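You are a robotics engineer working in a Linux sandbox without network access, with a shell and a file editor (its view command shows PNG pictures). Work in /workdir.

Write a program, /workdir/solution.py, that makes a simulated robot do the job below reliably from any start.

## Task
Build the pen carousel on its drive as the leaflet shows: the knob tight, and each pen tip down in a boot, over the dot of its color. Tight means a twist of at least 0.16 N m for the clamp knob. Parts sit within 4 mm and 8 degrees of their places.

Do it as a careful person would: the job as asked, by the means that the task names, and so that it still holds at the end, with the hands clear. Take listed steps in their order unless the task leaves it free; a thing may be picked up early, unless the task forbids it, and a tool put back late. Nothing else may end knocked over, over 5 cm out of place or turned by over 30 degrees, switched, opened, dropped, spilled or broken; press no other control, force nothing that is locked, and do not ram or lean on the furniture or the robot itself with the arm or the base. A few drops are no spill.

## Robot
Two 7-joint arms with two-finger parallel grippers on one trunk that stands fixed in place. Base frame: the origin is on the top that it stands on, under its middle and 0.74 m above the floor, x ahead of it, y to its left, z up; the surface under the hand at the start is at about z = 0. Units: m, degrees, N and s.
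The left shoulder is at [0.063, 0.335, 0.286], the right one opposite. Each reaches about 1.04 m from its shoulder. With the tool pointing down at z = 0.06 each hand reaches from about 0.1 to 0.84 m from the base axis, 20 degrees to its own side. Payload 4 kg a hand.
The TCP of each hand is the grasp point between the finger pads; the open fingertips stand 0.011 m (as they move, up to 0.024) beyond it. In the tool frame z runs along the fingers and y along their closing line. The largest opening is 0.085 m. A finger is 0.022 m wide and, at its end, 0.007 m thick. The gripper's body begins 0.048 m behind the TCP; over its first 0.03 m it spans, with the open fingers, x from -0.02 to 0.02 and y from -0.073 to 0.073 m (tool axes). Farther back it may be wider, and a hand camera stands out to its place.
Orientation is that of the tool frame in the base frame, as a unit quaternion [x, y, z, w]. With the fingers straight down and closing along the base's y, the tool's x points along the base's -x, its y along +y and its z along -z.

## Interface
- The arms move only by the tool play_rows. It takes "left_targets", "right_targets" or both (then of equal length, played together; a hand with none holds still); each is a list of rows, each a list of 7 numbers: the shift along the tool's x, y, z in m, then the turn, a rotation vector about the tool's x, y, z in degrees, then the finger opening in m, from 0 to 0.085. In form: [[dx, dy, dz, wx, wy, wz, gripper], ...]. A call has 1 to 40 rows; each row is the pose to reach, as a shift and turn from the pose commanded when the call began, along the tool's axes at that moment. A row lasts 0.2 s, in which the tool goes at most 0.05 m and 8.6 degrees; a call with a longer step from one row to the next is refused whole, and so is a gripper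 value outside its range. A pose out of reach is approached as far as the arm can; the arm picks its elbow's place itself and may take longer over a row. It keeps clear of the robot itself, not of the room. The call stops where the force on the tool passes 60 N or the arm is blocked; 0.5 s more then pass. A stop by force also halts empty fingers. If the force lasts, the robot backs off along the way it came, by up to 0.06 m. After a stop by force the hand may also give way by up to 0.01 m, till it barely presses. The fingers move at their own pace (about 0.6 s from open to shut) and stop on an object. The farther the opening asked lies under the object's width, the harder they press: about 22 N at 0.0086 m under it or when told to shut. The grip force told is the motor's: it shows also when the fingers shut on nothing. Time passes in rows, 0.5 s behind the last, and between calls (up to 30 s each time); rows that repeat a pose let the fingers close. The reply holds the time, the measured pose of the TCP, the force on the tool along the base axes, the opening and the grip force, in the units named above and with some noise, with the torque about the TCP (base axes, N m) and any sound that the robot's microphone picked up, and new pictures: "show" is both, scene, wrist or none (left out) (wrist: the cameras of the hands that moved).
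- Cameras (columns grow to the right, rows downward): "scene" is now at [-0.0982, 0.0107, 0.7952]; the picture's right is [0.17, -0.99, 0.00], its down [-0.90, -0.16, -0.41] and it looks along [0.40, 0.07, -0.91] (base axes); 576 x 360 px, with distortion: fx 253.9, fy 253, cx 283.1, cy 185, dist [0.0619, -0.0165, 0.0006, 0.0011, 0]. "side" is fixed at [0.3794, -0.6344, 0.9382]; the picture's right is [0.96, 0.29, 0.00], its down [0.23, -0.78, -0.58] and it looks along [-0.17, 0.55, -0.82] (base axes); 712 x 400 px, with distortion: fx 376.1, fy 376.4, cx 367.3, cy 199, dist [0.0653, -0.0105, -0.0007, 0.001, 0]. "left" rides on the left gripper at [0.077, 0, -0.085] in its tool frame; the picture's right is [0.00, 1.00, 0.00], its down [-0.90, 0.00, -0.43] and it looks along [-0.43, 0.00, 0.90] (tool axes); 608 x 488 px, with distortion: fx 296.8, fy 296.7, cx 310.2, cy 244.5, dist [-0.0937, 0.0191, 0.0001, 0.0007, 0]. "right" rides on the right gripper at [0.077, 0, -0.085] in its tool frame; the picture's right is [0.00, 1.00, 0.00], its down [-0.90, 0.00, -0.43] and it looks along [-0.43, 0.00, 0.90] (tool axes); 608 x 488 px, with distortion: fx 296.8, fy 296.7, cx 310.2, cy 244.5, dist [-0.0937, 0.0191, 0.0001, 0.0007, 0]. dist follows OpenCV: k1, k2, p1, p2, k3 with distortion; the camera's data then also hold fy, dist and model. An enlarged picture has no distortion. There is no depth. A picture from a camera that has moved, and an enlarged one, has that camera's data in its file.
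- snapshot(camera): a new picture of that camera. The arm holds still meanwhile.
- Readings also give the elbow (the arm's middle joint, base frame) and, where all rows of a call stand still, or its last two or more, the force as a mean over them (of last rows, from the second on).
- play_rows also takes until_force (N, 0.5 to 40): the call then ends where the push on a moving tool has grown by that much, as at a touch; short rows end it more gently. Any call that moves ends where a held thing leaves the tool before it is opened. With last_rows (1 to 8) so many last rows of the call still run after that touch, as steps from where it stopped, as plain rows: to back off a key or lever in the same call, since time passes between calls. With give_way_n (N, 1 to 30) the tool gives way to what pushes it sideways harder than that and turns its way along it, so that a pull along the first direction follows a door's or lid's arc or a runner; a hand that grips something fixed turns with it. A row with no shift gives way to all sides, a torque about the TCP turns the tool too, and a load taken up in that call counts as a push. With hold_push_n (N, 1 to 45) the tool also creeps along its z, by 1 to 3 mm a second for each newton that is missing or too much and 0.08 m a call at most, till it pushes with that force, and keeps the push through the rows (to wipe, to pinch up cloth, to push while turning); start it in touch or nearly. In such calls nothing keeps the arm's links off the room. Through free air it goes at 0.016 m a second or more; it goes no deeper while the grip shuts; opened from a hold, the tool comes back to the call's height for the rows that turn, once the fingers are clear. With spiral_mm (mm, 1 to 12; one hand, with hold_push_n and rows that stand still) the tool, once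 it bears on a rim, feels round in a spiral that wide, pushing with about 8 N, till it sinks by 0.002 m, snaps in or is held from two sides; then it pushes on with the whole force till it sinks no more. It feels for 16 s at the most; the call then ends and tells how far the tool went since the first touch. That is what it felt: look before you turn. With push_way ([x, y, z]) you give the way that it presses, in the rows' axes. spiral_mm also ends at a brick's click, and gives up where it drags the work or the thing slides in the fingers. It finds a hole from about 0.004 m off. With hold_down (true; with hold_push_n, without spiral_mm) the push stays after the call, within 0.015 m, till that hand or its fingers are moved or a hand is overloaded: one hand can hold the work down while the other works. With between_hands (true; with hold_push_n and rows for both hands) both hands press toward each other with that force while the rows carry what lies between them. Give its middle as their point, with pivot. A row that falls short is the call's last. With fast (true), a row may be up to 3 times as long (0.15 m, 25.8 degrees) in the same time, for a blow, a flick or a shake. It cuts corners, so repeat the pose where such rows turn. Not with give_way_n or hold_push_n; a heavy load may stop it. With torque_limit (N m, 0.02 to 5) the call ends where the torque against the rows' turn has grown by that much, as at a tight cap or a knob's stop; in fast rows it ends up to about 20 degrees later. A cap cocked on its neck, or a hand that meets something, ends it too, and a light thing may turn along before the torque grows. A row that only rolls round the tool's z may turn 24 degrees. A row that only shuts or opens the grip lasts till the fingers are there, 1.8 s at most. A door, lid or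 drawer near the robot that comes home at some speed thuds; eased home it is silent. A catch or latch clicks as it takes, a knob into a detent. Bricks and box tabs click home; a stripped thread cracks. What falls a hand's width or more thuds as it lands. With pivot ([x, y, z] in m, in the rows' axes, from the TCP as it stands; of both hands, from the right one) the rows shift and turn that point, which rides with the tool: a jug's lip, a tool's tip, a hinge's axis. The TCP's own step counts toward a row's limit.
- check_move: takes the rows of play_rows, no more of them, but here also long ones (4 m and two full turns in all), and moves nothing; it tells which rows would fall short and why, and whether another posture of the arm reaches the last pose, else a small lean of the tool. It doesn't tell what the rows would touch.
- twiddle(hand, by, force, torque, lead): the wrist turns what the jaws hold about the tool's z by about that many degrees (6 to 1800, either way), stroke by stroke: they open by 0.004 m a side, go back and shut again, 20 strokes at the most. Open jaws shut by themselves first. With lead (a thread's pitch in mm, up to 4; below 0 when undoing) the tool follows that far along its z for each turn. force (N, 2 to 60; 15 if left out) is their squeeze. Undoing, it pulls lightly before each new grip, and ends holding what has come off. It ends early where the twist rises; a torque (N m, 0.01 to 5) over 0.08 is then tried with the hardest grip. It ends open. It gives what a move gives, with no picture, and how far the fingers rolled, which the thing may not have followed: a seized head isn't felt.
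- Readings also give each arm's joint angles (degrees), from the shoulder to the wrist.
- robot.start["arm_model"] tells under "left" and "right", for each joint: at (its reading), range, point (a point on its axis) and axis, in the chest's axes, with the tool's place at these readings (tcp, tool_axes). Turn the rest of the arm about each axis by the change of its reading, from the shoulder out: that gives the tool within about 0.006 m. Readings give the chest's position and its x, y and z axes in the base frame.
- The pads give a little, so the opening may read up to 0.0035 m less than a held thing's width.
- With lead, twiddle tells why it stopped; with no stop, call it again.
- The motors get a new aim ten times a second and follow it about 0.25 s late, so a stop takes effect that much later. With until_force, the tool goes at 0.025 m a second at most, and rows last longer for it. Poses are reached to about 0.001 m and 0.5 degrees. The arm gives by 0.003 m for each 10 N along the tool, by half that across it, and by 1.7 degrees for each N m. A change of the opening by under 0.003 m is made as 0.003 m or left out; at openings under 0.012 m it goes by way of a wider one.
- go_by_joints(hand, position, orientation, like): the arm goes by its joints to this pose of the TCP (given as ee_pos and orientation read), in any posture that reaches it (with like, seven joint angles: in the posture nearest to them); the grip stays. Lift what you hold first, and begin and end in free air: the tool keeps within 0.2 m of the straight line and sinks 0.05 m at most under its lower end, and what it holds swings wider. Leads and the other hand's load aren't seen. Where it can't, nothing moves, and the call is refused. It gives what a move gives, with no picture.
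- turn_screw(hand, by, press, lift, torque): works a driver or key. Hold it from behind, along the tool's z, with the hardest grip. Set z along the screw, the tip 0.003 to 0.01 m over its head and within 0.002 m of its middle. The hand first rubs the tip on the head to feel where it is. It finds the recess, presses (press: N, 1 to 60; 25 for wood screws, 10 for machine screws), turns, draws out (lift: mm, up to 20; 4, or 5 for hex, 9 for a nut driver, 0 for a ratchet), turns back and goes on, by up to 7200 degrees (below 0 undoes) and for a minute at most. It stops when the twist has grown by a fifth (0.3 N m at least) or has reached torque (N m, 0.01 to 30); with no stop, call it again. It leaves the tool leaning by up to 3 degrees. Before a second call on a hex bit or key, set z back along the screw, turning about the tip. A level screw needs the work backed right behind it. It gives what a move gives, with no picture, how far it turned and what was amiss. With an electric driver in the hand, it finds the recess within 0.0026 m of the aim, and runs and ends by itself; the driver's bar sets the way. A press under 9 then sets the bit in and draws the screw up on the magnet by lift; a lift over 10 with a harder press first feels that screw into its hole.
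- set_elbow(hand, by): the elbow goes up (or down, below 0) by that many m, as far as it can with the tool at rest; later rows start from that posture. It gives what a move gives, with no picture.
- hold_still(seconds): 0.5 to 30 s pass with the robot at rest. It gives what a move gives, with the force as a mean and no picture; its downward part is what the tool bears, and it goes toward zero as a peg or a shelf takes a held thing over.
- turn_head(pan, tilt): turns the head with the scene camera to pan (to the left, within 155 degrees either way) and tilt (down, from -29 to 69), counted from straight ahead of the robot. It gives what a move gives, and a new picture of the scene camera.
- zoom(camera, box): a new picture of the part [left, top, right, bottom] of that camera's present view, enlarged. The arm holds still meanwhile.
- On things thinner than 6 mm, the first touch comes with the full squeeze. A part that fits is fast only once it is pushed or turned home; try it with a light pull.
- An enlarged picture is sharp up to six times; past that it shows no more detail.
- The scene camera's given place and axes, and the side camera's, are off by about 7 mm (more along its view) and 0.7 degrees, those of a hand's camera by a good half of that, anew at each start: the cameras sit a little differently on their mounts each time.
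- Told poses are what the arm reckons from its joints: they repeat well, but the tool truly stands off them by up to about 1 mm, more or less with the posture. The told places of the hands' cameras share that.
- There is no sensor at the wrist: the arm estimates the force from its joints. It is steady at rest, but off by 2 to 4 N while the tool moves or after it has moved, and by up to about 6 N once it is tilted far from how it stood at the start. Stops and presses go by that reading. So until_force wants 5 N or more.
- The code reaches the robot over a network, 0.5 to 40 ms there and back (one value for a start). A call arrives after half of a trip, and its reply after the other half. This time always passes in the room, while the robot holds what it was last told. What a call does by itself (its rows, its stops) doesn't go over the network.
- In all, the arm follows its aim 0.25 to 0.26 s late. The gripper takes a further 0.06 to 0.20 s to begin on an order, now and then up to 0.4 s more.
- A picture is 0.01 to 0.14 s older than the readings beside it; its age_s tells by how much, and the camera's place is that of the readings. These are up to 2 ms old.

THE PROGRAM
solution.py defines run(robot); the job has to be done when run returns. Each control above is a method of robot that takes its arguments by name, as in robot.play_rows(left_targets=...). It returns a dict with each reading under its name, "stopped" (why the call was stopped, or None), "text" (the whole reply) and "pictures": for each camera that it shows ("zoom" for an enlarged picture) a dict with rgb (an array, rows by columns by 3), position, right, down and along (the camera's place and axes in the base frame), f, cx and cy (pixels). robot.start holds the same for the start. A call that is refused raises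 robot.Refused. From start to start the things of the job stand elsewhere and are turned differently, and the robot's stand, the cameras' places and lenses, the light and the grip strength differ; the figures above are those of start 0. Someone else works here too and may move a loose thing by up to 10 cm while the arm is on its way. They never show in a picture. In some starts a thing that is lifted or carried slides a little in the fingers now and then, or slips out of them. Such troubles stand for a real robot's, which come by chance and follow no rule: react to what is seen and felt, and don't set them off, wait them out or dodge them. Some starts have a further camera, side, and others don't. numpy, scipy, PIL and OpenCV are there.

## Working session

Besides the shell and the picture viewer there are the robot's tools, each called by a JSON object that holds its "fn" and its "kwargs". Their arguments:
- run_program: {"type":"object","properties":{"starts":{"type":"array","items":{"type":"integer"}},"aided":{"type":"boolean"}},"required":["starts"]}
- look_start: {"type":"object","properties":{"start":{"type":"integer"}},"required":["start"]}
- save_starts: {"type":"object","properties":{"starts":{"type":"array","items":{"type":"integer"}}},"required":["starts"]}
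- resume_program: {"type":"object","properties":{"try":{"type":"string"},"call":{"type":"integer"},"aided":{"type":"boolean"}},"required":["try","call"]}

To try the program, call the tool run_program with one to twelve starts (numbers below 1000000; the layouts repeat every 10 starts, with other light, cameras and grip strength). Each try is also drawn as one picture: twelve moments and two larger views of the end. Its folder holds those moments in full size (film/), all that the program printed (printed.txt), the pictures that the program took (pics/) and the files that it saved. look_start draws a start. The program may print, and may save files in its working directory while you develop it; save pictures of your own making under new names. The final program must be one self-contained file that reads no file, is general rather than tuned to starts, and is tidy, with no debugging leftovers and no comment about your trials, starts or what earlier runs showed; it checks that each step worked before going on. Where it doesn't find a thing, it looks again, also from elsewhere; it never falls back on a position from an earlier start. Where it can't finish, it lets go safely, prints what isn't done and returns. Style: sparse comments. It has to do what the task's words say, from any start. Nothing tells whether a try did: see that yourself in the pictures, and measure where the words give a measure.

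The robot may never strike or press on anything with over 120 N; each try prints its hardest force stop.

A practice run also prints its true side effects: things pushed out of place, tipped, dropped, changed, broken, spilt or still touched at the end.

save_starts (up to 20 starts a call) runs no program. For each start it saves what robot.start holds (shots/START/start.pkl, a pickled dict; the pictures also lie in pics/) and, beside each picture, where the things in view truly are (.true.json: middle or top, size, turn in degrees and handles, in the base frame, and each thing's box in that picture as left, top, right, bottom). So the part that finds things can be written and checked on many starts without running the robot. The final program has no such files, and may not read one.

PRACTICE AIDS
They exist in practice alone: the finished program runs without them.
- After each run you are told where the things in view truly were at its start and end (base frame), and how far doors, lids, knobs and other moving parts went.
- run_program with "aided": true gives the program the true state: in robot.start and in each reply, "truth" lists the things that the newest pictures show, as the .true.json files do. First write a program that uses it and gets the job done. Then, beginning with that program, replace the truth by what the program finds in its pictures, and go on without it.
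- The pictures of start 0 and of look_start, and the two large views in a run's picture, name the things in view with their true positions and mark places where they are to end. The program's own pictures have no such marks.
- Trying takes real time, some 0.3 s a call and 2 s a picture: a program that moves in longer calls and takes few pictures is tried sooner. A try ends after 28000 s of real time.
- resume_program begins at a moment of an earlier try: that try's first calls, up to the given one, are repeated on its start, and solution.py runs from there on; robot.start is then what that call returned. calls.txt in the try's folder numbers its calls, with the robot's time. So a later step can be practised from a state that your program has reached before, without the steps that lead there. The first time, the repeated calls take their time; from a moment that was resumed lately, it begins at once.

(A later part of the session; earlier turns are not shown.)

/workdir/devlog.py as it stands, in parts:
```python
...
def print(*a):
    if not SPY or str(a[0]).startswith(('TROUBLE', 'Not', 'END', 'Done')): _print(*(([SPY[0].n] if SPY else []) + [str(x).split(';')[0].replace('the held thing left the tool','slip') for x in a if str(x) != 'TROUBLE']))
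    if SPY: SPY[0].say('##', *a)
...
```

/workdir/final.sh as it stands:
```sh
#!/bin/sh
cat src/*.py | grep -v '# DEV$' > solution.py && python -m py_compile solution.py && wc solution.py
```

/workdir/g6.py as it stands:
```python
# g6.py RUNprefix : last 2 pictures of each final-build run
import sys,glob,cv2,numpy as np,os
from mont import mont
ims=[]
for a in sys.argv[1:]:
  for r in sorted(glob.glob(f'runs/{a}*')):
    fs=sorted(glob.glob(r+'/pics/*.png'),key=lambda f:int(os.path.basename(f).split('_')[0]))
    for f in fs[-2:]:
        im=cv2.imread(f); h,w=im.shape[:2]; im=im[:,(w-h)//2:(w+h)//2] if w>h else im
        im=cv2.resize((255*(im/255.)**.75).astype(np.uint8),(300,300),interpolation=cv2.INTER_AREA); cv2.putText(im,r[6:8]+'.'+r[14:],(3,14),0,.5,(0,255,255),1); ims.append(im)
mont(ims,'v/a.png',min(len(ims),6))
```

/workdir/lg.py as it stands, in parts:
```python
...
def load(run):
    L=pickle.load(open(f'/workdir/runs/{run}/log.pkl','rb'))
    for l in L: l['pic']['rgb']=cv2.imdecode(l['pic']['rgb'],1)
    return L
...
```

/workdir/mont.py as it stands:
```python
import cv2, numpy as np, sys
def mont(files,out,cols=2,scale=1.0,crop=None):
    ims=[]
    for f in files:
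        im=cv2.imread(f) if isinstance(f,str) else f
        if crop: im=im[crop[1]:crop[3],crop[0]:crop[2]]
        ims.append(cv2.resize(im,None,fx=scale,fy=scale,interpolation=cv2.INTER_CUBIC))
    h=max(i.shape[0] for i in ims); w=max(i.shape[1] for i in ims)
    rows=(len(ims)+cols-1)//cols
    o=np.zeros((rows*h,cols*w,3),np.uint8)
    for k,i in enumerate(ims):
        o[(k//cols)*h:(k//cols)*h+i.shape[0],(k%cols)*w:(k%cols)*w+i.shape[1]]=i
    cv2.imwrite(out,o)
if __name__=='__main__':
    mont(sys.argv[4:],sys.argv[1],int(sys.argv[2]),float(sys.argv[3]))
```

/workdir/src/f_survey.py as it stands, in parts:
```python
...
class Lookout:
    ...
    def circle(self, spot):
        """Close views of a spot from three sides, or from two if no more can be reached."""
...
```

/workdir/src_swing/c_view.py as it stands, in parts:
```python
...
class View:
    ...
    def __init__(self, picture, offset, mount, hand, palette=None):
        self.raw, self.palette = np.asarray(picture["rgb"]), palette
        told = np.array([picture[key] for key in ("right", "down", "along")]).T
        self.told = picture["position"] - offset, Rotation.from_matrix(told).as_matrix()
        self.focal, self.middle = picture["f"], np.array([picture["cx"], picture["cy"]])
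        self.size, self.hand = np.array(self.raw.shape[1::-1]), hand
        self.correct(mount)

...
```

```bash
cd /workdir && ./final.sh && python3 unused.py; awk 'length>120{print FILENAME": "FNR}' solution.py; grep -n 'DEV\|pickle\|open(\|truth' solution.py; python3 -m pyflakes solution.py 2>/dev/null | head; diff sol_ctx12.py solution.py
```

```text
  2074  13462 108146 solution.py
unused run
[]
752:    """Whether a part's ends are in truth the other way round."""
788c788
<     """A part near a spot, however it lies, from views of several sides with their maps of its colour; or None."""
---
>     """The likeliest pose of a part near a spot, from views of several sides with their maps of its colour."""
823,824d822
<     if best.support < 0.5 or best.score < min(0.58, 1.28 - best.support):
<         return None
829c827
<     """A pen of which only an end shows from under the rack near a spot, or None."""
---
>     """A better guess at a pen of which only an end shows from under the rack near a spot, or None."""
840,841c838,842
<     fits = [refine(sights, guess) for guess in sorted(guesses, key=lambda guess: -guess.score)[:16]]
<     best = max(fits, key=lambda fit: fit.support + fit.score)
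---
>     guesses = sorted(guesses, key=lambda guess: -guess.score)[:16]
>     if pen.score > 0.3 and pen.middle[2] < 0.013 and abs(pen.axes[2, 2]) < 0.2 and outside(rack, pen.middle) < 0.01:
>         guesses.append(pen.turned(lying(bearing(pen.axes[:, 2])), at_height(pen.middle, pen.radius)))
>         guesses[-1].score = 0.02
>     best = max((refine(sights, guess) for guess in guesses), key=lambda fit: fit.support + 0.4 * fit.score)
1353,1354c1354,1356
<         if sights and not found and part.kind == "pen" and rack and outside(rack, spot) < 0.03:
<             found = sticking_out(sights, likeness, part, rack, spot)
---
>         if found and (found.support < 0.5 or found.score < min(0.58, 1.28 - found.support)):
>             by_the_rack = part.kind == "pen" and rack and outside(rack, spot) < 0.03
>             found = by_the_rack and sticking_out(sights, likeness, found, rack, spot)
1363a1366,1367
>         hideouts = [at_height(self.drive, 0.04)] * (apart(place, self.drive) < 0.15)
>         hideouts += [place] * bool(rack and outside(rack, place) < 0.02 and place[2] < RACK_TOP)
1366,1367c1370
<             on_drive = [at_height(self.drive, 0.04)] * (apart(place, self.drive) < 0.15)
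<             for spot in spots[:2] + on_drive + spots[2:6] * bool(arm):
---
>             for spot in spots[:2] + hideouts + spots[2:6] * bool(arm):
1378c1381
< Plan = namedtuple("Plan", "cost arm part p axes q width opening stroke", defaults=[None])
---
> Plan = namedtuple("Plan", "cost arm part p axes q width opening stroke sweep", defaults=[None, None])
1553a1557,1591
>     def way_out(self, part):
>         """The level shift that draws a part out from under the rack."""
>         rack, points = self.room.rack, np.vstack(part.solids())
>         if not rack or part.middle[2] > RACK_TOP or outside(rack, points).min() > 0:
>             return np.zeros(3)
>         centre, way = at_height(rack, 0), heading(rack[2] + 90)
>         way = way * np.sign((part.middle - centre) @ way)
>         return way * min(RACK_HALF[1] + 0.004 - ((points - centre) @ way).min(), 0.05)
> 
>     def plan_draw(self, pen, out, arms):
>         """A plan to sweep the end of a pen square to the rack's edge, shut the fingers on it and draw it out."""
>         edge = at_height(pen.middle + (RACK_HALF[1] - (pen.middle - at_height(self.room.rack, 0)) @ out) * out, 0)
>         points, slant = np.vstack(pen.solids()) - edge, pen.axes[:, 2] @ out
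>         way = np.cross(UP, out)
>         way *= math.copysign(1, way @ pen.axes[:, 2]) * (1 if slant < -0.1 else -1)
>         # The pen turns like a trailer that is pushed backward.
>         needed = 0.01 + 0.03 * math.acosh(1 / np.clip(abs(slant), 0.25, 1))
>         pulls, plans = np.outer([0.04, 0.025, 0.012], out), []
>         for arm, lean, turn, gap in itertools.product(arms, range(-16, 17, 8), (0, 180), (0.0025, 0.006)):
>             axes, gap = tool_axes(np.full(3, bearing(out) + turn), -lean if turn else lean), gap - 0.0007 * min(lean, 0)
>             shown = points[points @ out > gap + 0.0015] @ way
>             if not len(shown):
>                 continue
>             opening = np.ptp(shown) + 0.014
>             sweep = max(needed - opening / 2, 0) * way
>             tip = edge + (shown.min() + shown.max()) / 2 * way + (gap + 0.011) * out + (tip_height(lean) - 0.0005) * UP
>             p, shut = (tip - fingertip(width) * axes[0, :, 2] for width in (opening, 0.02))
>             cost, q = self.rate(arm, p[None], axes[:1], opening, CARRY, [pen])
>             cost += self.rate(arm, (p + sweep)[None], axes[:1], opening, 0, self.loose_pens())[0] / 4
>             cost = cost + self.rate(arm, shut + sweep + pulls, axes, 0.02, CARRY, self.loose_pens())[0] / 2
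>             cost += 7 + abs(lean) / 6 + turn / 300 + 600 * gap - 50 * pulls @ out
>             if np.isfinite(cost.min()):
>                 plans.append(Plan(cost.min(), arm, pen, p, axes[0], q[0], 0, opening, pulls[cost.argmin()], sweep))
>         return min(plans, key=lambda plan: plan.cost, default=None)
> 
1585c1623,1624
<         return None
---
>         out = self.way_out(pen)
>         return self.plan_draw(pen, unit(out), arms) if now > 7 and out.any() else None
1729c1768
<             if not self.track(views, part):
---
>             if not self.track(views, part) and (plan.sweep is None or part is not self.hunted):
1773,1780c1812,1829
<     def way_out(self, part):
<         """The level shift that draws a part out from under the rack."""
<         rack, points = self.room.rack, np.vstack(part.solids())
<         if not rack or part.middle[2] > RACK_TOP or outside(rack, points).min() > 0:
<             return np.zeros(3)
<         centre, way = at_height(rack, 0), heading(rack[2] + 90)
<         way = way * np.sign((part.middle - centre) @ way)
<         return way * min(RACK_HALF[1] + 0.004 - ((points - centre) @ way).min(), 0.05)
---
>     def draw_out(self, plan):
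>         arm, pen = plan.arm, plan.part
>         self.descend(plan)
>         arm.move(plan.p + plan.sweep, step=0.003, until_force=15)
>         swept = arm.aim[0]
>         # The fingertips reach farther as they shut.
>         for opening in np.linspace(plan.opening, 0, 4)[1:]:
>             arm.move(swept - (fingertip(max(opening, 0.01)) - fingertip(plan.opening)) * plan.axes[:, 2])
>             arm.grip(opening)
>         caught = arm.width > 0.001
>         arm.move(arm.aim[0] + plan.stroke, step=0.005, until_force=15)
>         arm.grip(arm.width + 0.012)
>         arm.move(at_height(arm.p, 0.12), step=0.015)
>         pen.p += caught * plan.stroke
>         self.lose(pen)
>         if not caught:
>             self.dead_ends += 1
>             raise Trouble("the %s doesn't come out from under the rack" % self.name(pen))
1958c2007,2011
<             if plan.stroke is not None:
---
>             if plan.stroke is None:
>                 self.take(plan)
>                 if not (seat and self.deliver(plan.arm, seat, plan.width)):
>                     self.set_down(plan.arm, seat)
>             elif plan.sweep is None:
1960,1963c2013,2014
<                 return False
<             self.take(plan)
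<             if not (seat and self.deliver(plan.arm, seat, plan.width)):
<                 self.set_down(plan.arm, seat)
---
>             else:
>                 self.draw_out(plan)
```

```bash
cd /workdir && sed -i "s/Whether a part's ends are in truth the other way round/Whether a part's ends are really the other way round/" src/d_parts.py && ./final.sh && rm -rf src_ctx13 && cp -r src src_ctx13 && cp solution.py sol_ctx13.py; grep -n '#' solution.py | cut -c1-150
```

```text
  2074  13461 108144 solution.py
422:# A part is made of frusta (x, y, low, low radius, high, high radius) in mm, from the middle of its bottom.
431:# Further sharp rims (x, y, height, radius) in mm.
532:# Kind, its points of one colour, those round them, and turns to try.
1382:# A part's width where it is held, the fingertips' height on it, its seat's height, and from how high it may fall in.
1387:# Lean toward the cap, the fingertips' distance from the nib, greatest sideways lean and drawback for a lying pen.
1394:# Lean toward the top, and drawback, for any other part that lies on its side.
1493:            # The arm keeps clear of the robot as if its fingers were wide open.
1572:        # The pen turns like a trailer that is pushed backward.
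1671:# The pens of the leaflet's last two steps, as their dots' colours relative to the mat.
1817:        # The fingertips reach farther as they shut.
```

{"fn": "run_program", "kwargs": {"starts": [154,155,156,157,158,159,160,161,162,163]}}

```text
start 154: the program ran to its end; ended at 1089 s after 472 calls; force stops 0; side effects: none; picture: runs/047_start154/film.png
truly, at the start (base frame, m): carousel wheel middle [0.352, 0.257, 0.012], turned 7.0 degrees; rubber boot middle [0.402, 0.028, 0.01], turned -6.0 degrees; rubber boot middle [0.142, 0.118, 0.01], turned -35.0 degrees; rubber boot middle [0.408, 0.118, 0.01], turned 2.0 degrees; rubber boot middle [0.183, -0.086, 0.01], turned -161.0 degrees; rubber boot middle [0.374, -0.215, 0.01], turned -140.0 degrees; rubber boot middle [0.338, 0.091, 0.01], turned 144.0 degrees; rubber boot middle [0.265, 0.092, 0.01], turned -130.0 degrees; rubber boot middle [0.339, 0.139, 0.01], turned 11.0 degrees; spacer sleeve middle [0.496, -0.04, 0.009], turned 176.0 degrees; pen guide middle [0.374, -0.329, 0.01], turned 172.0 degrees; black plotter pen middle [0.487, -0.227, 0.008], turned -127.0 degrees; red plotter pen middle [0.209, -0.213, 0.008], turned 120.0 degrees; green plotter pen middle [0.154, -0.302, 0.008], turned 94.0 degrees; blue plotter pen middle [0.133, -0.015, 0.008], turned 148.0 degrees; purple plotter pen middle [0.33, -0.42, 0.008], turned 87.0 degrees
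truly, at the end (base frame, m): carousel wheel middle [0.316, -0.075, 0.041], turned 0.0 degrees; rubber boot middle [0.286, -0.105, 0.043], turned -6.0 degrees; rubber boot middle [0.345, -0.045, 0.043], turned -55.0 degrees; rubber boot middle [0.316, -0.033, 0.043], turned 2.0 degrees; rubber boot middle [0.316, -0.117, 0.043], turned 140.0 degrees; rubber boot middle [0.345, -0.105, 0.043], turned -142.0 degrees; rubber boot middle [0.274, -0.075, 0.043], turned 143.0 degrees; rubber boot middle [0.286, -0.045, 0.043], turned -116.0 degrees; rubber boot middle [0.358, -0.075, 0.043], turned -21.0 degrees; spacer sleeve middle [0.316, -0.075, 0.062], turned -156.0 degrees; pen guide middle [0.316, -0.075, 0.08], turned -179.0 degrees; black plotter pen middle [0.274, -0.076, 0.07], turned -168.0 degrees; red plotter pen middle [0.286, -0.106, 0.07], turned 105.0 degrees; green plotter pen middle [0.317, -0.117, 0.07], turned -106.0 degrees; blue plotter pen middle [0.346, -0.104, 0.07], turned -154.0 degrees; purple plotter pen middle [0.357, -0.074, 0.07], turned 172.0 degrees
Done: the carousel is built and the knob is tight.

start 155: the program ran to its end; ended at 1365 s after 503 calls; force stops 0; side effects: none; picture: runs/047_start155/film.png
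truly, at the start (base frame, m): carousel wheel middle [0.341, 0.339, 0.012], turned -149.0 degrees; rubber boot middle [0.452, 0.002, 0.01], turned 173.0 degrees; rubber boot middle [0.459, 0.09, 0.01], turned 163.0 degrees; rubber boot middle [0.168, 0.005, 0.01], turned -9.0 degrees; rubber boot middle [0.386, 0.098, 0.01], turned 28.0 degrees; rubber boot middle [0.292, 0.111, 0.01], turned 165.0 degrees; rubber boot middle [0.522, -0.039, 0.01], turned 159.0 degrees; rubber boot middle [0.435, -0.039, 0.01], turned 3.0 degrees; rubber boot middle [0.149, 0.223, 0.01], turned 70.0 degrees; spacer sleeve middle [0.199, -0.166, 0.009], turned 119.0 degrees; pen guide middle [0.403, -0.289, 0.01], turned -28.0 degrees; black plotter pen middle [0.391, -0.174, 0.008], turned 132.0 degrees; red plotter pen middle [0.209, -0.317, 0.008], turned 8.0 degrees; green plotter pen middle [0.122, -0.021, 0.008], turned -15.0 degrees; blue plotter pen middle [0.134, -0.232, 0.008], turned -35.0 degrees; purple plotter pen middle [0.43, -0.43, 0.008], turned -147.0 degrees
truly, at the end (base frame, m): carousel wheel middle [0.316, -0.025, 0.041], turned 89.0 degrees; rubber boot middle [0.274, -0.024, 0.043], turned 171.0 degrees; rubber boot middle [0.317, 0.017, 0.043], turned 86.0 degrees; rubber boot middle [0.287, 0.005, 0.043], turned 19.0 degrees; rubber boot middle [0.346, 0.004, 0.043], turned 26.0 degrees; rubber boot middle [0.358, -0.026, 0.043], turned 179.0 degrees; rubber boot middle [0.286, -0.054, 0.043], turned 172.0 degrees; rubber boot middle [0.315, -0.067, 0.043], turned -23.0 degrees; rubber boot middle [0.345, -0.055, 0.043], turned 71.0 degrees; spacer sleeve middle [0.316, -0.025, 0.062], turned 148.0 degrees; pen guide middle [0.316, -0.025, 0.08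], turned 2.0 degrees; black plotter pen middle [0.274, -0.026, 0.07], turned -164.0 degrees; red plotter pen middle [0.287, -0.056, 0.07], turned 41.0 degrees; green plotter pen middle [0.317, -0.067, 0.07], turned 165.0 degrees; blue plotter pen middle [0.347, -0.054, 0.07], turned 155.0 degrees; purple plotter pen middle [0.358, -0.024, 0.07], turned -14.0 degrees
Done: the carousel is built and the knob is tight.

start 156: the program ran to its end; ended at 1257 s after 516 calls; force stops 0; side effects: none; picture: runs/047_start156/film.png
truly, at the start (base frame, m): carousel wheel middle [0.072, 0.164, 0.012], turned -149.0 degrees; rubber boot middle [0.477, -0.162, 0.01], turned 3.0 degrees; rubber boot middle [0.336, 0.13, 0.01], turned 59.0 degrees; rubber boot middle [0.455, 0.221, 0.01], turned 32.0 degrees; rubber boot middle [0.415, 0.115, 0.01], turned 111.0 degrees; rubber boot middle [0.339, -0.295, 0.01], turned -8.0 degrees; rubber boot middle [0.252, 0.111, 0.01], turned -81.0 degrees; rubber boot middle [0.238, 0.172, 0.01], turned -88.0 degrees; rubber boot middle [0.198, -0.013, 0.01], turned -164.0 degrees; spacer sleeve middle [0.382, 0.011, 0.009], turned -56.0 degrees; pen guide middle [0.407, -0.461, 0.01], turned 65.0 degrees; black plotter pen middle [0.336, -0.248, 0.008], turned -73.0 degrees; red plotter pen middle [0.462, -0.091, 0.008], turned 71.0 degrees; green plotter pen middle [0.223, -0.488, 0.007], turned -92.0 degrees; blue plotter pen middle [0.203, 0.039, 0.008], turned 44.0 degrees; purple plotter pen middle [0.479, -0.275, 0.008], turned -28.0 degrees
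truly, at the end (base frame, m): carousel wheel middle [0.316, -0.125, 0.041], turned 92.0 degrees; rubber boot middle [0.345, -0.094, 0.043], turned 42.0 degrees; rubber boot middle [0.288, -0.156, 0.043], turned 16.0 degrees; rubber boot middle [0.347, -0.154, 0.043], turned 57.0 degrees; rubber boot middle [0.274, -0.127, 0.043], turned 130.0 degrees; rubber boot middle [0.358, -0.124, 0.043], turned 38.0 degrees; rubber boot middle [0.285, -0.096, 0.043], turned -78.0 degrees; rubber boot middle [0.318, -0.167, 0.043], turned -121.0 degrees; rubber boot middle [0.314, -0.083, 0.043], turned -160.0 degrees; spacer sleeve middle [0.316, -0.125, 0.062], turned -51.0 degrees; pen guide middle [0.316, -0.125, 0.08], turned 89.0 degrees; black plotter pen middle [0.274, -0.125, 0.07], turned -98.0 degrees; red plotter pen middle [0.286, -0.155, 0.07], turned 64.0 degrees; green plotter pen middle [0.316, -0.167, 0.07], turned -104.0 degrees; blue plotter pen middle [0.346, -0.155, 0.07], turned 179.0 degrees; purple plotter pen middle [0.358, -0.125, 0.07], turned -121.0 degrees
Done: the carousel is built and the knob is tight.

start 157: the program ran to its end; ended at 1486 s after 564 calls; force stops 0; side effects: none; picture: runs/047_start157/film.png
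truly, at the start (base frame, m): carousel wheel middle [0.399, 0.086, 0.012], turned -165.0 degrees; rubber boot middle [0.253, 0.246, 0.01], turned 8.0 degrees; rubber boot middle [0.475, -0.06, 0.01], turned -89.0 degrees; rubber boot middle [0.235, 0.048, 0.01], turned 130.0 degrees; rubber boot middle [0.127, 0.039, 0.01], turned -14.0 degrees; rubber boot middle [0.415, -0.202, 0.01], turned 59.0 degrees; rubber boot middle [0.446, -0.022, 0.01], turned 20.0 degrees; rubber boot middle [0.305, 0.194, 0.01], turned -176.0 degrees; rubber boot middle [0.439, 0.222, 0.01], turned 179.0 degrees; spacer sleeve middle [0.345, -0.203, 0.009], turned 18.0 degrees; pen guide middle [0.348, -0.295, 0.01], turned 179.0 degrees; black plotter pen middle [0.379, -0.068, 0.008], turned 50.0 degrees; red plotter pen middle [0.135, -0.159, 0.008], turned 90.0 degrees; green plotter pen middle [0.124, -0.046, 0.008], turned 124.0 degrees; blue plotter pen middle [0.018, -0.103, 0.008], turned -58.0 degrees; purple plotter pen middle [0.184, -0.422, 0.007], turned 90.0 degrees
truly, at the end (base frame, m): carousel wheel middle [0.266, -0.075, 0.041], turned 180.0 degrees; rubber boot middle [0.308, -0.075, 0.043], turned 7.0 degrees; rubber boot middle [0.266, -0.117, 0.043], turned -177.0 degrees; rubber boot middle [0.236, -0.045, 0.043], turned 142.0 degrees; rubber boot middle [0.224, -0.075, 0.043], turned 32.0 degrees; rubber boot middle [0.295, -0.105, 0.043], turned 104.0 degrees; rubber boot middle [0.236, -0.105, 0.043], turned 4.0 degrees; rubber boot middle [0.266, -0.033, 0.043], turned 64.0 degrees; rubber boot middle [0.296, -0.045, 0.043], turned 179.0 degrees; spacer sleeve middle [0.266, -0.075, 0.062], turned 34.0 degrees; pen guide middle [0.266, -0.075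, 0.08], turned -92.0 degrees; black plotter pen middle [0.224, -0.074, 0.07], turned 44.0 degrees; red plotter pen middle [0.235, -0.104, 0.07], turned -87.0 degrees; green plotter pen middle [0.265, -0.117, 0.07], turned -148.0 degrees; blue plotter pen middle [0.295, -0.106, 0.07], turned -141.0 degrees; purple plotter pen middle [0.307, -0.076, 0.07], turned -80.0 degrees
Done: the carousel is built and the knob is tight.

start 158: the program ran to its end; ended at 1723 s after 889 calls; force stops 0; side effects: none; picture: runs/047_start158/film.png
truly, at the start (base frame, m): carousel wheel middle [0.392, 0.195, 0.012], turned 167.0 degrees; rubber boot middle [0.25, 0.142, 0.01], turned -14.0 degrees; rubber boot middle [0.287, 0.295, 0.01], turned -151.0 degrees; rubber boot middle [0.151, 0.227, 0.01], turned 110.0 degrees; rubber boot middle [0.092, 0.125, 0.01], turned -53.0 degrees; rubber boot middle [0.182, -0.047, 0.01], turned 15.0 degrees; rubber boot middle [0.547, 0.161, 0.01], turned 64.0 degrees; rubber boot middle [0.395, 0.049, 0.01], turned 84.0 degrees; rubber boot middle [0.297, 0.074, 0.01], turned 3.0 degrees; spacer sleeve middle [0.525, 0.068, 0.009], turned -142.0 degrees; pen guide middle [0.404, -0.296, 0.01], turned 5.0 degrees; black plotter pen middle [0.25, -0.436, 0.008], turned 79.0 degrees; red plotter pen middle [0.161, -0.111, 0.008], turned -8.0 degrees; green plotter pen middle [0.421, -0.437, 0.008], turned 157.0 degrees; blue plotter pen middle [0.514, -0.277, 0.008], turned -176.0 degrees; purple plotter pen middle [0.097, -0.215, 0.008], turned 92.0 degrees
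truly, at the end (base frame, m): carousel wheel middle [0.316, -0.075, 0.041], turned 91.0 degrees; rubber boot middle [0.287, -0.105, 0.043], turned -12.0 degrees; rubber boot middle [0.358, -0.075, 0.043], turned -88.0 degrees; rubber boot middle [0.316, -0.117, 0.043], turned 94.0 degrees; rubber boot middle [0.274, -0.075, 0.043], turned 172.0 degrees; rubber boot middle [0.346, -0.045, 0.043], turned 68.0 degrees; rubber boot middle [0.64, 0.147, 0.01], turned 94.0 degrees; rubber boot middle [0.316, -0.033, 0.043], turned 99.0 degrees; rubber boot middle [0.286, -0.046, 0.043], turned 17.0 degrees; spacer sleeve middle [0.525, 0.068, 0.009], turned -142.0 degrees; pen guide middle [0.404, -0.296, 0.01], turned 5.0 degrees; black plotter pen middle [0.141, -0.479, 0.007], turned 61.0 degrees; red plotter pen middle [0.161, -0.111, 0.008], turned -8.0 degrees; green plotter pen middle [0.421, -0.437, 0.008], turned 157.0 degrees; blue plotter pen middle [0.514, -0.277, 0.008], turned -176.0 degrees; purple plotter pen middle [0.097, -0.215, 0.008], turned 92.0 degrees
Not done (the boot isn't in sight). Left to do: fit the boot, fit the sleeve, fit the guide, fit the knob, fit the orange pen, fit the purple pen, fit the blue pen, fit the green pen, fit the yellow pen, fit the brown pen, fit the red pen, fit the black pen, tighten the knob.

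start 159: the program ran to its end; ended at 1521 s after 629 calls; force stops 0; side effects: none; picture: runs/047_start159/film.png
truly, at the start (base frame, m): carousel wheel middle [0.466, 0.274, 0.012], turned -86.0 degrees; rubber boot middle [0.253, 0.186, 0.01], turned -47.0 degrees; rubber boot middle [0.433, 0.078, 0.01], turned -55.0 degrees; rubber boot middle [0.353, 0.104, 0.01], turned 38.0 degrees; rubber boot middle [0.295, 0.3, 0.01], turned 9.0 degrees; rubber boot middle [0.287, -0.126, 0.01], turned 14.0 degrees; rubber boot middle [0.358, -0.177, 0.01], turned -98.0 degrees; rubber boot middle [0.213, 0.114, 0.01], turned -35.0 degrees; rubber boot middle [0.201, 0.016, 0.01], turned 41.0 degrees; spacer sleeve middle [0.42, 0.157, 0.009], turned -129.0 degrees; pen guide middle [0.452, -0.418, 0.01], turned -63.0 degrees; black plotter pen middle [0.212, -0.374, 0.008], turned -74.0 degrees; red plotter pen middle [0.374, -0.124, 0.008], turned 52.0 degrees; green plotter pen middle [0.409, -0.073, 0.008], turned 154.0 degrees; blue plotter pen middle [0.481, -0.131, 0.008], turned -21.0 degrees; purple plotter pen middle [0.136, -0.219, 0.008], turned -90.0 degrees
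truly, at the end (base frame, m): carousel wheel middle [0.316, -0.025, 0.041], turned -180.0 degrees; rubber boot middle [0.346, 0.005, 0.043], turned -63.0 degrees; rubber boot middle [0.287, -0.055, 0.043], turned -83.0 degrees; rubber boot middle [0.317, -0.067, 0.043], turned 54.0 degrees; rubber boot middle [0.358, -0.025, 0.043], turned -93.0 degrees; rubber boot middle [0.286, 0.004, 0.043], turned 87.0 degrees; rubber boot middle [0.316, 0.017, 0.043], turned -22.0 degrees; rubber boot middle [0.346, -0.055, 0.043], turned 0.0 degrees; rubber boot middle [0.274, -0.026, 0.043], turned 93.0 degrees; spacer sleeve middle [0.316, -0.025, 0.062], turned -159.0 degrees; pen guide middle [0.316, -0.025, 0.08], turned 2.0 degrees; black plotter pen middle [0.274, -0.027, 0.07], turned -154.0 degrees; red plotter pen middle [0.288, -0.056, 0.07], turned 7.0 degrees; green plotter pen middle [0.317, -0.067, 0.07], turned -161.0 degrees; blue plotter pen middle [0.347, -0.054, 0.07], turned -179.0 degrees; purple plotter pen middle [0.358, -0.023, 0.07], turned -112.0 degrees
Done: the carousel is built and the knob is tight.

start 160: the program ran to its end; ended at 1368 s after 561 calls; force stops 0; side effects: none; picture: runs/047_start160/film.png
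truly, at the start (base frame, m): carousel wheel middle [0.402, 0.28, 0.012], turned -96.0 degrees; rubber boot middle [0.392, -0.106, 0.01], turned -179.0 degrees; rubber boot middle [0.278, 0.223, 0.01], turned 129.0 degrees; rubber boot middle [0.204, 0.172, 0.01], turned 59.0 degrees; rubber boot middle [0.088, 0.145, 0.01], turned 167.0 degrees; rubber boot middle [0.504, -0.044, 0.01], turned -12.0 degrees; rubber boot middle [0.363, 0.143, 0.01], turned -75.0 degrees; rubber boot middle [0.26, 0.283, 0.01], turned -19.0 degrees; rubber boot middle [0.205, 0.334, 0.01], turned 7.0 degrees; spacer sleeve middle [0.408, -0.165, 0.009], turned -179.0 degrees; pen guide middle [0.502, -0.292, 0.01], turned 74.0 degrees; black plotter pen middle [0.303, -0.112, 0.007], turned -82.0 degrees; red plotter pen middle [0.095, -0.148, 0.008], turned 164.0 degrees; green plotter pen middle [0.293, -0.089, 0.007], turned -123.0 degrees; blue plotter pen middle [0.215, 0.068, 0.008], turned 151.0 degrees; purple plotter pen middle [0.141, 0.033, 0.008], turned 95.0 degrees
truly, at the end (base frame, m): carousel wheel middle [0.316, 0.025, 0.041], turned -178.0 degrees; rubber boot middle [0.314, 0.067, 0.043], turned -176.0 degrees; rubber boot middle [0.345, 0.056, 0.043], turned 146.0 degrees; rubber boot middle [0.285, 0.054, 0.043], turned -50.0 degrees; rubber boot middle [0.274, 0.024, 0.043], turned 170.0 degrees; rubber boot middle [0.287, -0.006, 0.043], turned -10.0 degrees; rubber boot middle [0.317, -0.017, 0.043], turned -73.0 degrees; rubber boot middle [0.358, 0.026, 0.043], turned -4.0 degrees; rubber boot middle [0.346, -0.004, 0.043], turned -82.0 degrees; pen guide middle [0.316, 0.025, 0.08], turned 89.0 degrees; black plotter pen middle [0.274, 0.026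, 0.07], turned -1.0 degrees; red plotter pen middle [0.286, -0.004, 0.07], turned 45.0 degrees; green plotter pen middle [0.315, -0.016, 0.07], turned 33.0 degrees; blue plotter pen middle [0.345, -0.006, 0.07], turned 119.0 degrees; purple plotter pen middle [0.358, 0.024, 0.07], turned -177.0 degrees; orange plotter pen middle [0.346, 0.054, 0.07], turned 56.0 degrees
Done: the carousel is built and the knob is tight.

start 161: the program ran to its end; ended at 1049 s after 455 calls; force stops 0; side effects: none; picture: runs/047_start161/film.png
truly, at the start (base frame, m): carousel wheel middle [0.416, 0.243, 0.012], turned -17.0 degrees; rubber boot middle [0.169, 0.156, 0.01], turned -105.0 degrees; rubber boot middle [0.112, 0.211, 0.01], turned -127.0 degrees; rubber boot middle [0.383, 0.049, 0.01], turned 162.0 degrees; rubber boot middle [0.209, 0.309, 0.01], turned 144.0 degrees; rubber boot middle [0.281, -0.126, 0.01], turned 162.0 degrees; rubber boot middle [0.358, 0.393, 0.01], turned 50.0 degrees; rubber boot middle [0.244, 0.217, 0.01], turned 157.0 degrees; rubber boot middle [0.111, 0.066, 0.01], turned -14.0 degrees; spacer sleeve middle [0.411, 0.005, 0.009], turned -43.0 degrees; pen guide middle [0.237, -0.404, 0.01], turned 131.0 degrees; black plotter pen middle [0.155, -0.094, 0.008], turned 88.0 degrees; red plotter pen middle [0.319, -0.243, 0.008], turned -88.0 degrees; green plotter pen middle [0.012, -0.219, 0.008], turned 154.0 degrees; blue plotter pen middle [0.401, -0.041, 0.008], turned -98.0 degrees; purple plotter pen middle [0.289, -0.188, 0.008], turned -59.0 degrees
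truly, at the end (base frame, m): carousel wheel middle [0.266, 0.025, 0.041], turned -90.0 degrees; rubber boot middle [0.236, -0.004, 0.043], turned -89.0 degrees; rubber boot middle [0.266, -0.017, 0.043], turned -172.0 degrees; rubber boot middle [0.236, 0.055, 0.043], turned -168.0 degrees; rubber boot middle [0.295, -0.005, 0.043], turned 174.0 degrees; rubber boot middle [0.266, 0.067, 0.043], turned -125.0 degrees; rubber boot middle [0.308, 0.025, 0.043], turned -85.0 degrees; rubber boot middle [0.296, 0.055, 0.043], turned 157.0 degrees; rubber boot middle [0.224, 0.026, 0.043], turned -44.0 degrees; spacer sleeve middle [0.266, 0.026, 0.062], turned -43.0 degrees; pen guide middle [0.266, 0.025, 0.08], turned -178.0 degrees; black plotter pen middle [0.224, 0.023, 0.07], turned 149.0 degrees; red plotter pen middle [0.237, -0.006, 0.07], turned -151.0 degrees; green plotter pen middle [0.268, -0.017, 0.07], turned -152.0 degrees; blue plotter pen middle [0.297, -0.003, 0.07], turned -117.0 degrees; purple plotter pen middle [0.308, 0.027, 0.07], turned -87.0 degrees
Done: the carousel is built and the knob is tight.

start 162: the program ran to its end; ended at 1281 s after 530 calls; force stops 0; side effects: none; picture: runs/047_start162/film.png
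truly, at the start (base frame, m): carousel wheel middle [0.418, 0.095, 0.012], turned 53.0 degrees; rubber boot middle [0.321, 0.219, 0.01], turned -48.0 degrees; rubber boot middle [0.466, -0.138, 0.01], turned -119.0 degrees; rubber boot middle [0.12, 0.231, 0.01], turned 18.0 degrees; rubber boot middle [0.131, 0.032, 0.01], turned -72.0 degrees; rubber boot middle [0.362, 0.27, 0.01], turned -86.0 degrees; rubber boot middle [0.185, -0.185, 0.01], turned 38.0 degrees; rubber boot middle [0.216, 0.107, 0.01], turned -110.0 degrees; rubber boot middle [0.21, 0.048, 0.01], turned -127.0 degrees; spacer sleeve middle [0.018, -0.201, 0.009], turned 18.0 degrees; pen guide middle [0.321, -0.263, 0.01], turned -179.0 degrees; black plotter pen middle [0.37, -0.159, 0.008], turned -32.0 degrees; red plotter pen middle [0.405, -0.083, 0.008], turned -122.0 degrees; green plotter pen middle [0.176, -0.099, 0.008], turned -15.0 degrees; blue plotter pen middle [0.387, -0.358, 0.008], turned -118.0 degrees; purple plotter pen middle [0.342, -0.447, 0.008], turned 165.0 degrees
truly, at the end (base frame, m): carousel wheel middle [0.266, -0.075, 0.041], turned 0.0 degrees; rubber boot middle [0.296, -0.046, 0.043], turned -80.0 degrees; rubber boot middle [0.236, -0.104, 0.043], turned -120.0 degrees; rubber boot middle [0.295, -0.105, 0.043], turned -12.0 degrees; rubber boot middle [0.224, -0.074, 0.043], turned -26.0 degrees; rubber boot middle [0.308, -0.075, 0.043], turned -130.0 degrees; rubber boot middle [0.266, -0.117, 0.043], turned -32.0 degrees; rubber boot middle [0.267, -0.033, 0.043], turned -142.0 degrees; rubber boot middle [0.237, -0.045, 0.043], turned -111.0 degrees; spacer sleeve middle [0.266, -0.075, 0.062], turned 80.0 degrees; pen guide middle [0.266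, -0.075, 0.08], turned -91.0 degrees; black plotter pen middle [0.224, -0.074, 0.07], turned -27.0 degrees; red plotter pen middle [0.236, -0.104, 0.07], turned -17.0 degrees; green plotter pen middle [0.265, -0.117, 0.07], turned -131.0 degrees; blue plotter pen middle [0.295, -0.106, 0.07], turned -158.0 degrees; purple plotter pen middle [0.308, -0.076, 0.07], turned -148.0 degrees
Done: the carousel is built and the knob is tight.

start 163: the program ran to its end; ended at 1562 s after 684 calls; force stops 0; side effects: none; picture: runs/047_start163/film.png
truly, at the start (base frame, m): carousel wheel middle [0.405, 0.199, 0.012], turned 120.0 degrees; rubber boot middle [0.205, -0.071, 0.01], turned -69.0 degrees; rubber boot middle [0.301, 0.347, 0.01], turned 62.0 degrees; rubber boot middle [0.361, 0.085, 0.01], turned -155.0 degrees; rubber boot middle [0.199, 0.152, 0.01], turned 98.0 degrees; rubber boot middle [0.177, 0.023, 0.01], turned 50.0 degrees; rubber boot middle [0.522, -0.124, 0.01], turned 162.0 degrees; rubber boot middle [0.406, 0.086, 0.01], turned 79.0 degrees; rubber boot middle [0.175, -0.034, 0.01], turned 33.0 degrees; spacer sleeve middle [0.17, -0.339, 0.009], turned -120.0 degrees; pen guide middle [0.464, -0.334, 0.01], turned 136.0 degrees; black plotter pen middle [0.475, -0.042, 0.008], turned 96.0 degrees; red plotter pen middle [0.358, -0.173, 0.008], turned -1.0 degrees; green plotter pen middle [0.322, -0.387, 0.008], turned 129.0 degrees; blue plotter pen middle [0.134, -0.126, 0.008], turned 174.0 degrees; purple plotter pen middle [0.21, -0.416, 0.008], turned 90.0 degrees
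truly, at the end (base frame, m): carousel wheel middle [0.316, -0.025, 0.041], turned 90.0 degrees; rubber boot middle [0.286, 0.005, 0.043], turned -68.0 degrees; rubber boot middle [0.358, -0.025, 0.043], turned 63.0 degrees; rubber boot middle [0.316, -0.067, 0.043], turned -157.0 degrees; rubber boot middle [0.346, 0.005, 0.043], turned 81.0 degrees; rubber boot middle [0.286, -0.054, 0.043], turned 6.0 degrees; rubber boot middle [0.316, 0.017, 0.043], turned -139.0 degrees; rubber boot middle [0.346, -0.054, 0.043], turned 139.0 degrees; rubber boot middle [0.274, -0.025, 0.043], turned 19.0 degrees; spacer sleeve middle [0.316, -0.026, 0.062], turned -105.0 degrees; pen guide middle [0.316, -0.025, 0.08], turned -178.0 degrees; black plotter pen middle [0.274, -0.027, 0.07], turned 158.0 degrees; red plotter pen middle [0.287, -0.056, 0.07], turned 67.0 degrees; green plotter pen middle [0.317, -0.067, 0.07], turned -139.0 degrees; blue plotter pen middle [0.347, -0.054, 0.07], turned -157.0 degrees; purple plotter pen middle [0.358, -0.024, 0.07], turned -167.0 degrees
Done: the carousel is built and the knob is tight.
```

```bash
cd /workdir && python3 g6.py 047 && cp v/a.png v/b.png; grep -n "" runs/047_start158/calls.txt | wc -l; head -c 600 runs/047_start158/calls.txt; cat src/b_room.py; grep -n "^GRID\|^CELL" src/*.py
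```

```text
889
1 7.8 s go_by_joints
2 14.7 s go_by_joints
3 16.0 s go_by_joints
4 16.1 s zoom
5 17.6 s go_by_joints
6 17.6 s zoom
7 18.9 s go_by_joints
8 18.9 s zoom
9 23.4 s go_by_joints
10 23.4 s zoom
11 24.6 s go_by_joints
12 24.6 s zoom
13 26.3 s go_by_joints
14 26.3 s zoom
15 33.9 s go_by_joints
16 33.9 s zoom
17 38.9 s go_by_joints
18 38.9 s zoom
19 44.9 s go_by_joints
20 44.9 s zoom
21 53.1 s go_by_joints
22 54.5 s go_by_joints
23 54.5 s zoom
24 56.1 s go_by_joints
25 56.1 s zoom
26 57.5 s go_by_joints
27 57.5 s zoom
28 60.9 s go_by_joints
29 60.9 s zoom
30 62.2 s go_by_joints
31 62.2 s zoom
32 63.9 s

LENS = np.array([0.077, 0.0, -0.085])
LENS_AXES = np.array([[0, 1, 0], [-0.903, 0, -0.43], [-0.43, 0, 0.903]])
CELL = 0.004
GRID = np.stack(np.meshgrid(np.arange(-0.2, 0.9, CELL), np.arange(-0.8, 0.8, CELL), [0.0], indexing="ij"), -1)[:, :, 0]


def fingertip(opening):
    """How far the fingertips stand beyond the TCP."""
    return math.sqrt(0.057 ** 2 - (opening / 2 - 0.0055) ** 2) - 0.0323


def hand_balls(opening):
    """Balls (x, y, z, radius) in the tool frame that make up the gripper and its camera."""
    tip, y = fingertip(opening), opening / 2
    side = [(x, y + 0.0035, tip - z, 0.0035) for x in (-0.008, 0, 0.008) for z in (0.003, 0.009, 0.016, 0.024, 0.033)]
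    side += [(x, y + 0.0085, tip - z, 0.005) for x in (-0.0065, 0, 0.0065) for z in (0.0115, 0.02, 0.03)]
    side += [(x, y + out, -z, 0.006) for x in (-0.009, 0.009)
             for out, z in ((0.008, 0.017), (0.019, 0.023), (0.029, 0.024))]
    side += [(0, y + out, -0.034, 0.016) for out in (0.012, 0.022)]
    side += [(0, out, -z, 0.023) for out, z in ((0.018, 0.07), (0.018, 0.085), (0.05, 0.062), (0.05, 0.08))]
    body = [(0, 0, -z, 0.05) for z in (0.125, 0.165, 0.21, 0.26)]
    body += [(-0.036, 0, -0.103, 0.026), (0.055, 0, -0.11, 0.026), (0.083, 0, -0.1, 0.028)]
    return np.vstack([side, np.array(side) * [1, -1, 1, 1], body])


def posed(balls, p, axes):
    centres = p[..., None, :] + balls[:, :3] @ np.swapaxes(axes, -1, -2)
    return np.concatenate([centres, np.broadcast_to(balls[:, 3:], centres.shape[:-1] + (1,))], -1)


def block(centre, top, radius=0.0, half=(0.0, 0.0), yaw=0.0):
    """An upright prism on a rectangle that is grown by radius."""
    return centre[0], centre[1], yaw, half[0], half[1], radius, top


def outside(prism, points):
    """Horizontal distance of points from a block, below 0 within its rounding."""
    x, y, yaw, length, width, radius, _ = prism
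    c, s = math.cos(math.radians(yaw)), math.sin(math.radians(yaw))
    dx, dy = points[..., 0] - x, points[..., 1] - y
    return np.hypot(np.maximum(np.abs(c * dx + s * dy) - length, 0),
                    np.maximum(np.abs(c * dy - s * dx) - width, 0)) - radius


def clear_of(prisms, points):
    """Distance of points from the nearest of these blocks."""
    least = np.full(points.shape[:-1], np.inf)
    for prism in prisms:
        across, over = outside(prism, points), points[..., 2] - prism[6]
        least = np.minimum(least, np.hypot(np.maximum(across, 0), np.maximum(over, 0)))
    return least


def rim(prism, z):
    x, y, yaw, length, width, radius, _ = prism
    corners = np.array([[i * length, j * width, 0] for i in (-1, 1) for j in (-1, 1)])
    return [x, y, z] + (corners[:, None] + radius * heading(np.arange(0, 360, 30))).reshape(-1, 3) @ rot("z", yaw).T


class Room:
    """What stands where: the robot's own posts, the fixtures, the parts, and all ground not seen to be free."""

    def __init__(self):
        self.posts, self.fixtures, self.parts = [], [], []
        self.mast_plate = block((0.02, 0), 0.095, 0, (0.052, 0.028))
        self.rack, self.wall = None, 0.5
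        self.to_unknown, self.unknown_top = np.zeros(GRID.shape[:2]), 0.2
        self.lean = np.zeros(GRID.shape[1])

    def enter_ground(self, free, drive):
        """Takes over a map of the free ground. The straight edge behind the drive is the leaflet, which leans back."""
        self.to_unknown, self.unknown_top = ndimage.distance_transform_edt(free) * CELL, 0.3
        edge, behind = GRID[free.argmin(0), 0, 0], np.abs(GRID[0, :, 1] - drive[1]) < 0.21
        self.lean = 0.45 * (behind & (edge > np.median(edge[behind]) - 0.015))

    def blocks(self, skip):
        return self.fixtures + [b for part in self.parts if part not in skip for b in part.blocks()]

    def free_radius(self, points):
        cells = (points[..., :2] - GRID[0, 0, :2]) / CELL
        cells[..., 0] -= np.interp(points[..., 1], GRID[0, :, 1], self.lean) * points[..., 2] / CELL
        return ndimage.map_coordinates(self.to_unknown, cells.reshape(-1, 2).T, order=1).reshape(cells.shape[:-1])

    def robot_gaps(self, balls):
        """Distance of each ball from the robot's fixed parts."""
        off_plate = np.maximum([outside(self.mast_plate, balls), np.abs(balls[..., 2] - self.mast_plate[6]) - 0.01], 0)
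        return np.minimum(np.hypot(*off_plate), clear_of(self.posts, balls)) - balls[..., 3]

    def gaps(self, balls, skip=()):
        """Distance of each ball from the nearest thing but the parts to skip, up to 0.05."""
        flat, prisms = balls.reshape(-1, 4), self.blocks(skip)
        z, radius = flat[:, 2], flat[:, 3]
        gap = np.minimum(np.hypot(self.free_radius(flat), np.maximum(z - self.unknown_top, 0)), self.wall - flat[:, 1])
        low = np.flatnonzero(z - radius < max([b[6] for b in prisms], default=0) + 0.05)
        gap[low] = np.minimum(gap[low], clear_of(prisms, flat[low]))
        return np.minimum(gap - radius, np.minimum(self.robot_gaps(flat), 0.05)).reshape(balls.shape[:-1])
src/b_room.py:5:CELL = 0.004
src/b_room.py:6:GRID = np.stack(np.meshgrid(np.arange(-0.2, 0.9, CELL), np.arange(-0.8, 0.8, CELL), [0.0], indexing="ij"), -1)[:, :, 0]
```

View /workdir/runs/047_start158/film.png

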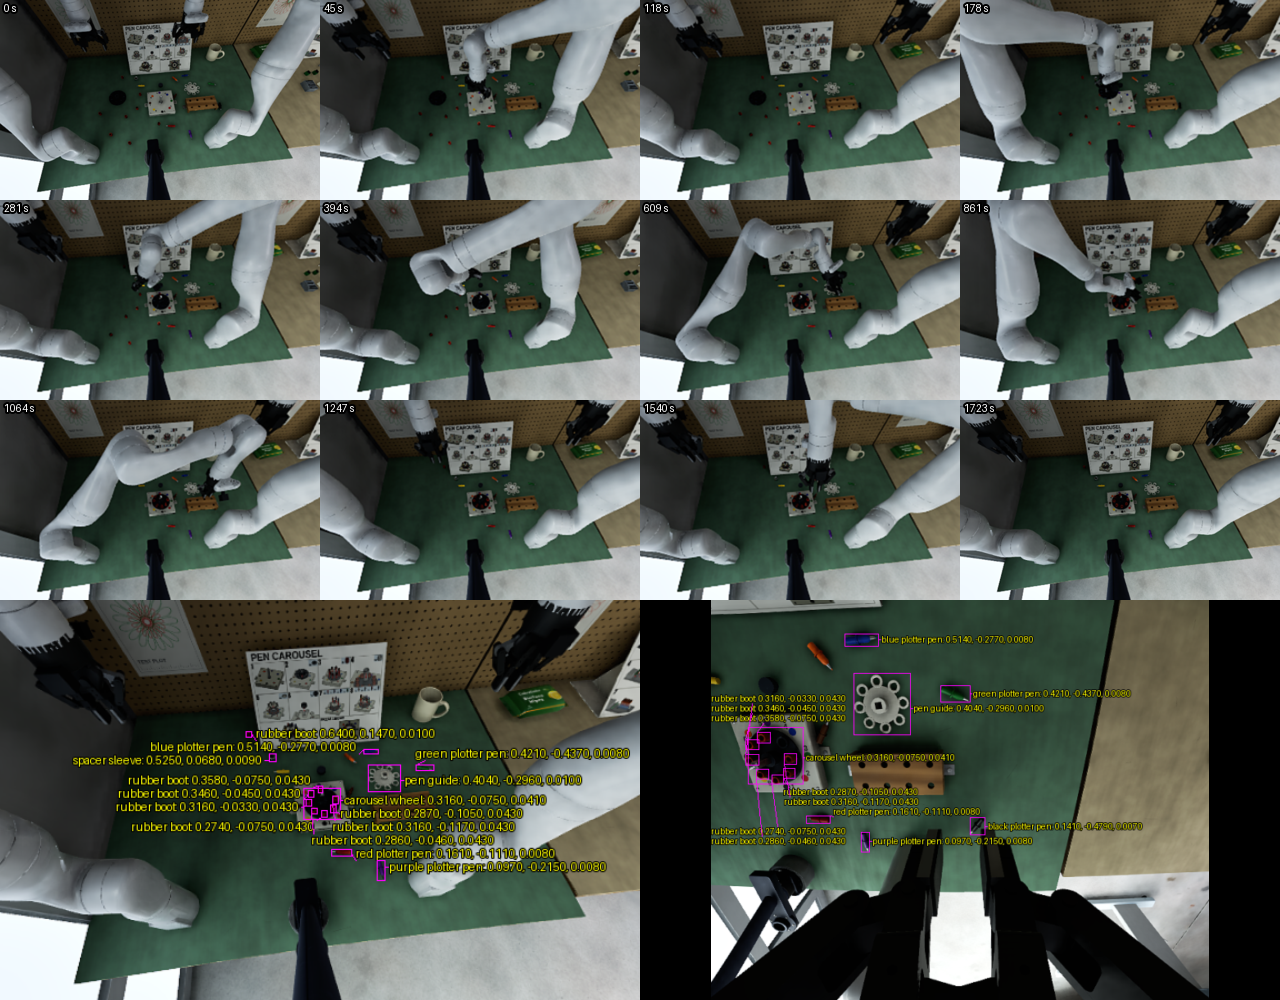

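```bash
cd /workdir && python3 - <<'E'
import glob,json,cv2,numpy as np,os
from mont import mont
fs=sorted(glob.glob('runs/047_start158/pics/*_zoom.png'))
print(len(fs)); j=json.load(open(fs[0][:-4]+'.json')); print(j)
P=np.array([.64,.147,.01]); ims=[]; names=[]
for f in fs:
    j=json.load(open(f[:-4]+'.json')); d=P-np.array(j['position']); z=d@j['along']
    u,v=j['cx']+j['f']*(d@j['right'])/z, j['cy']+j['f']*(d@j['down'])/z
    im=cv2.imread(f); h,w=im.shape[:2]
    if z>0 and 0<u<w and 0<v<h:
        names.append(os.path.basename(f)[:4]); im=(255*(im/255.)**.7).astype(np.uint8); cv2.circle(im,(int(u),int(v)),40,(0,255,255),1); s=420/max(h,w)
        im=cv2.resize(im,None,fx=s,fy=s,interpolation=cv2.INTER_AREA); cv2.putText(im,names[-1],(3,14),0,.5,(0,255,255),1); ims.append(im)
print(names); mont(ims[:12],'v/a.png',4)
E
```

```text
376
{'position': [0.5067, -0.4203, 0.4253], 'right': [-0.0014, -1.0, 0.005], 'down': [-0.902, 0.0033, 0.4317], 'along': [-0.4317, -0.0039, -0.902], 'f': 456.4, 'cx': 315.7, 'cy': 413.5, 'age_s': 0.032}
['103_', '140_', '452_', '463_', '618_', '629_', '795_', '798_', '861_', '871_', '914_', '924_']
```

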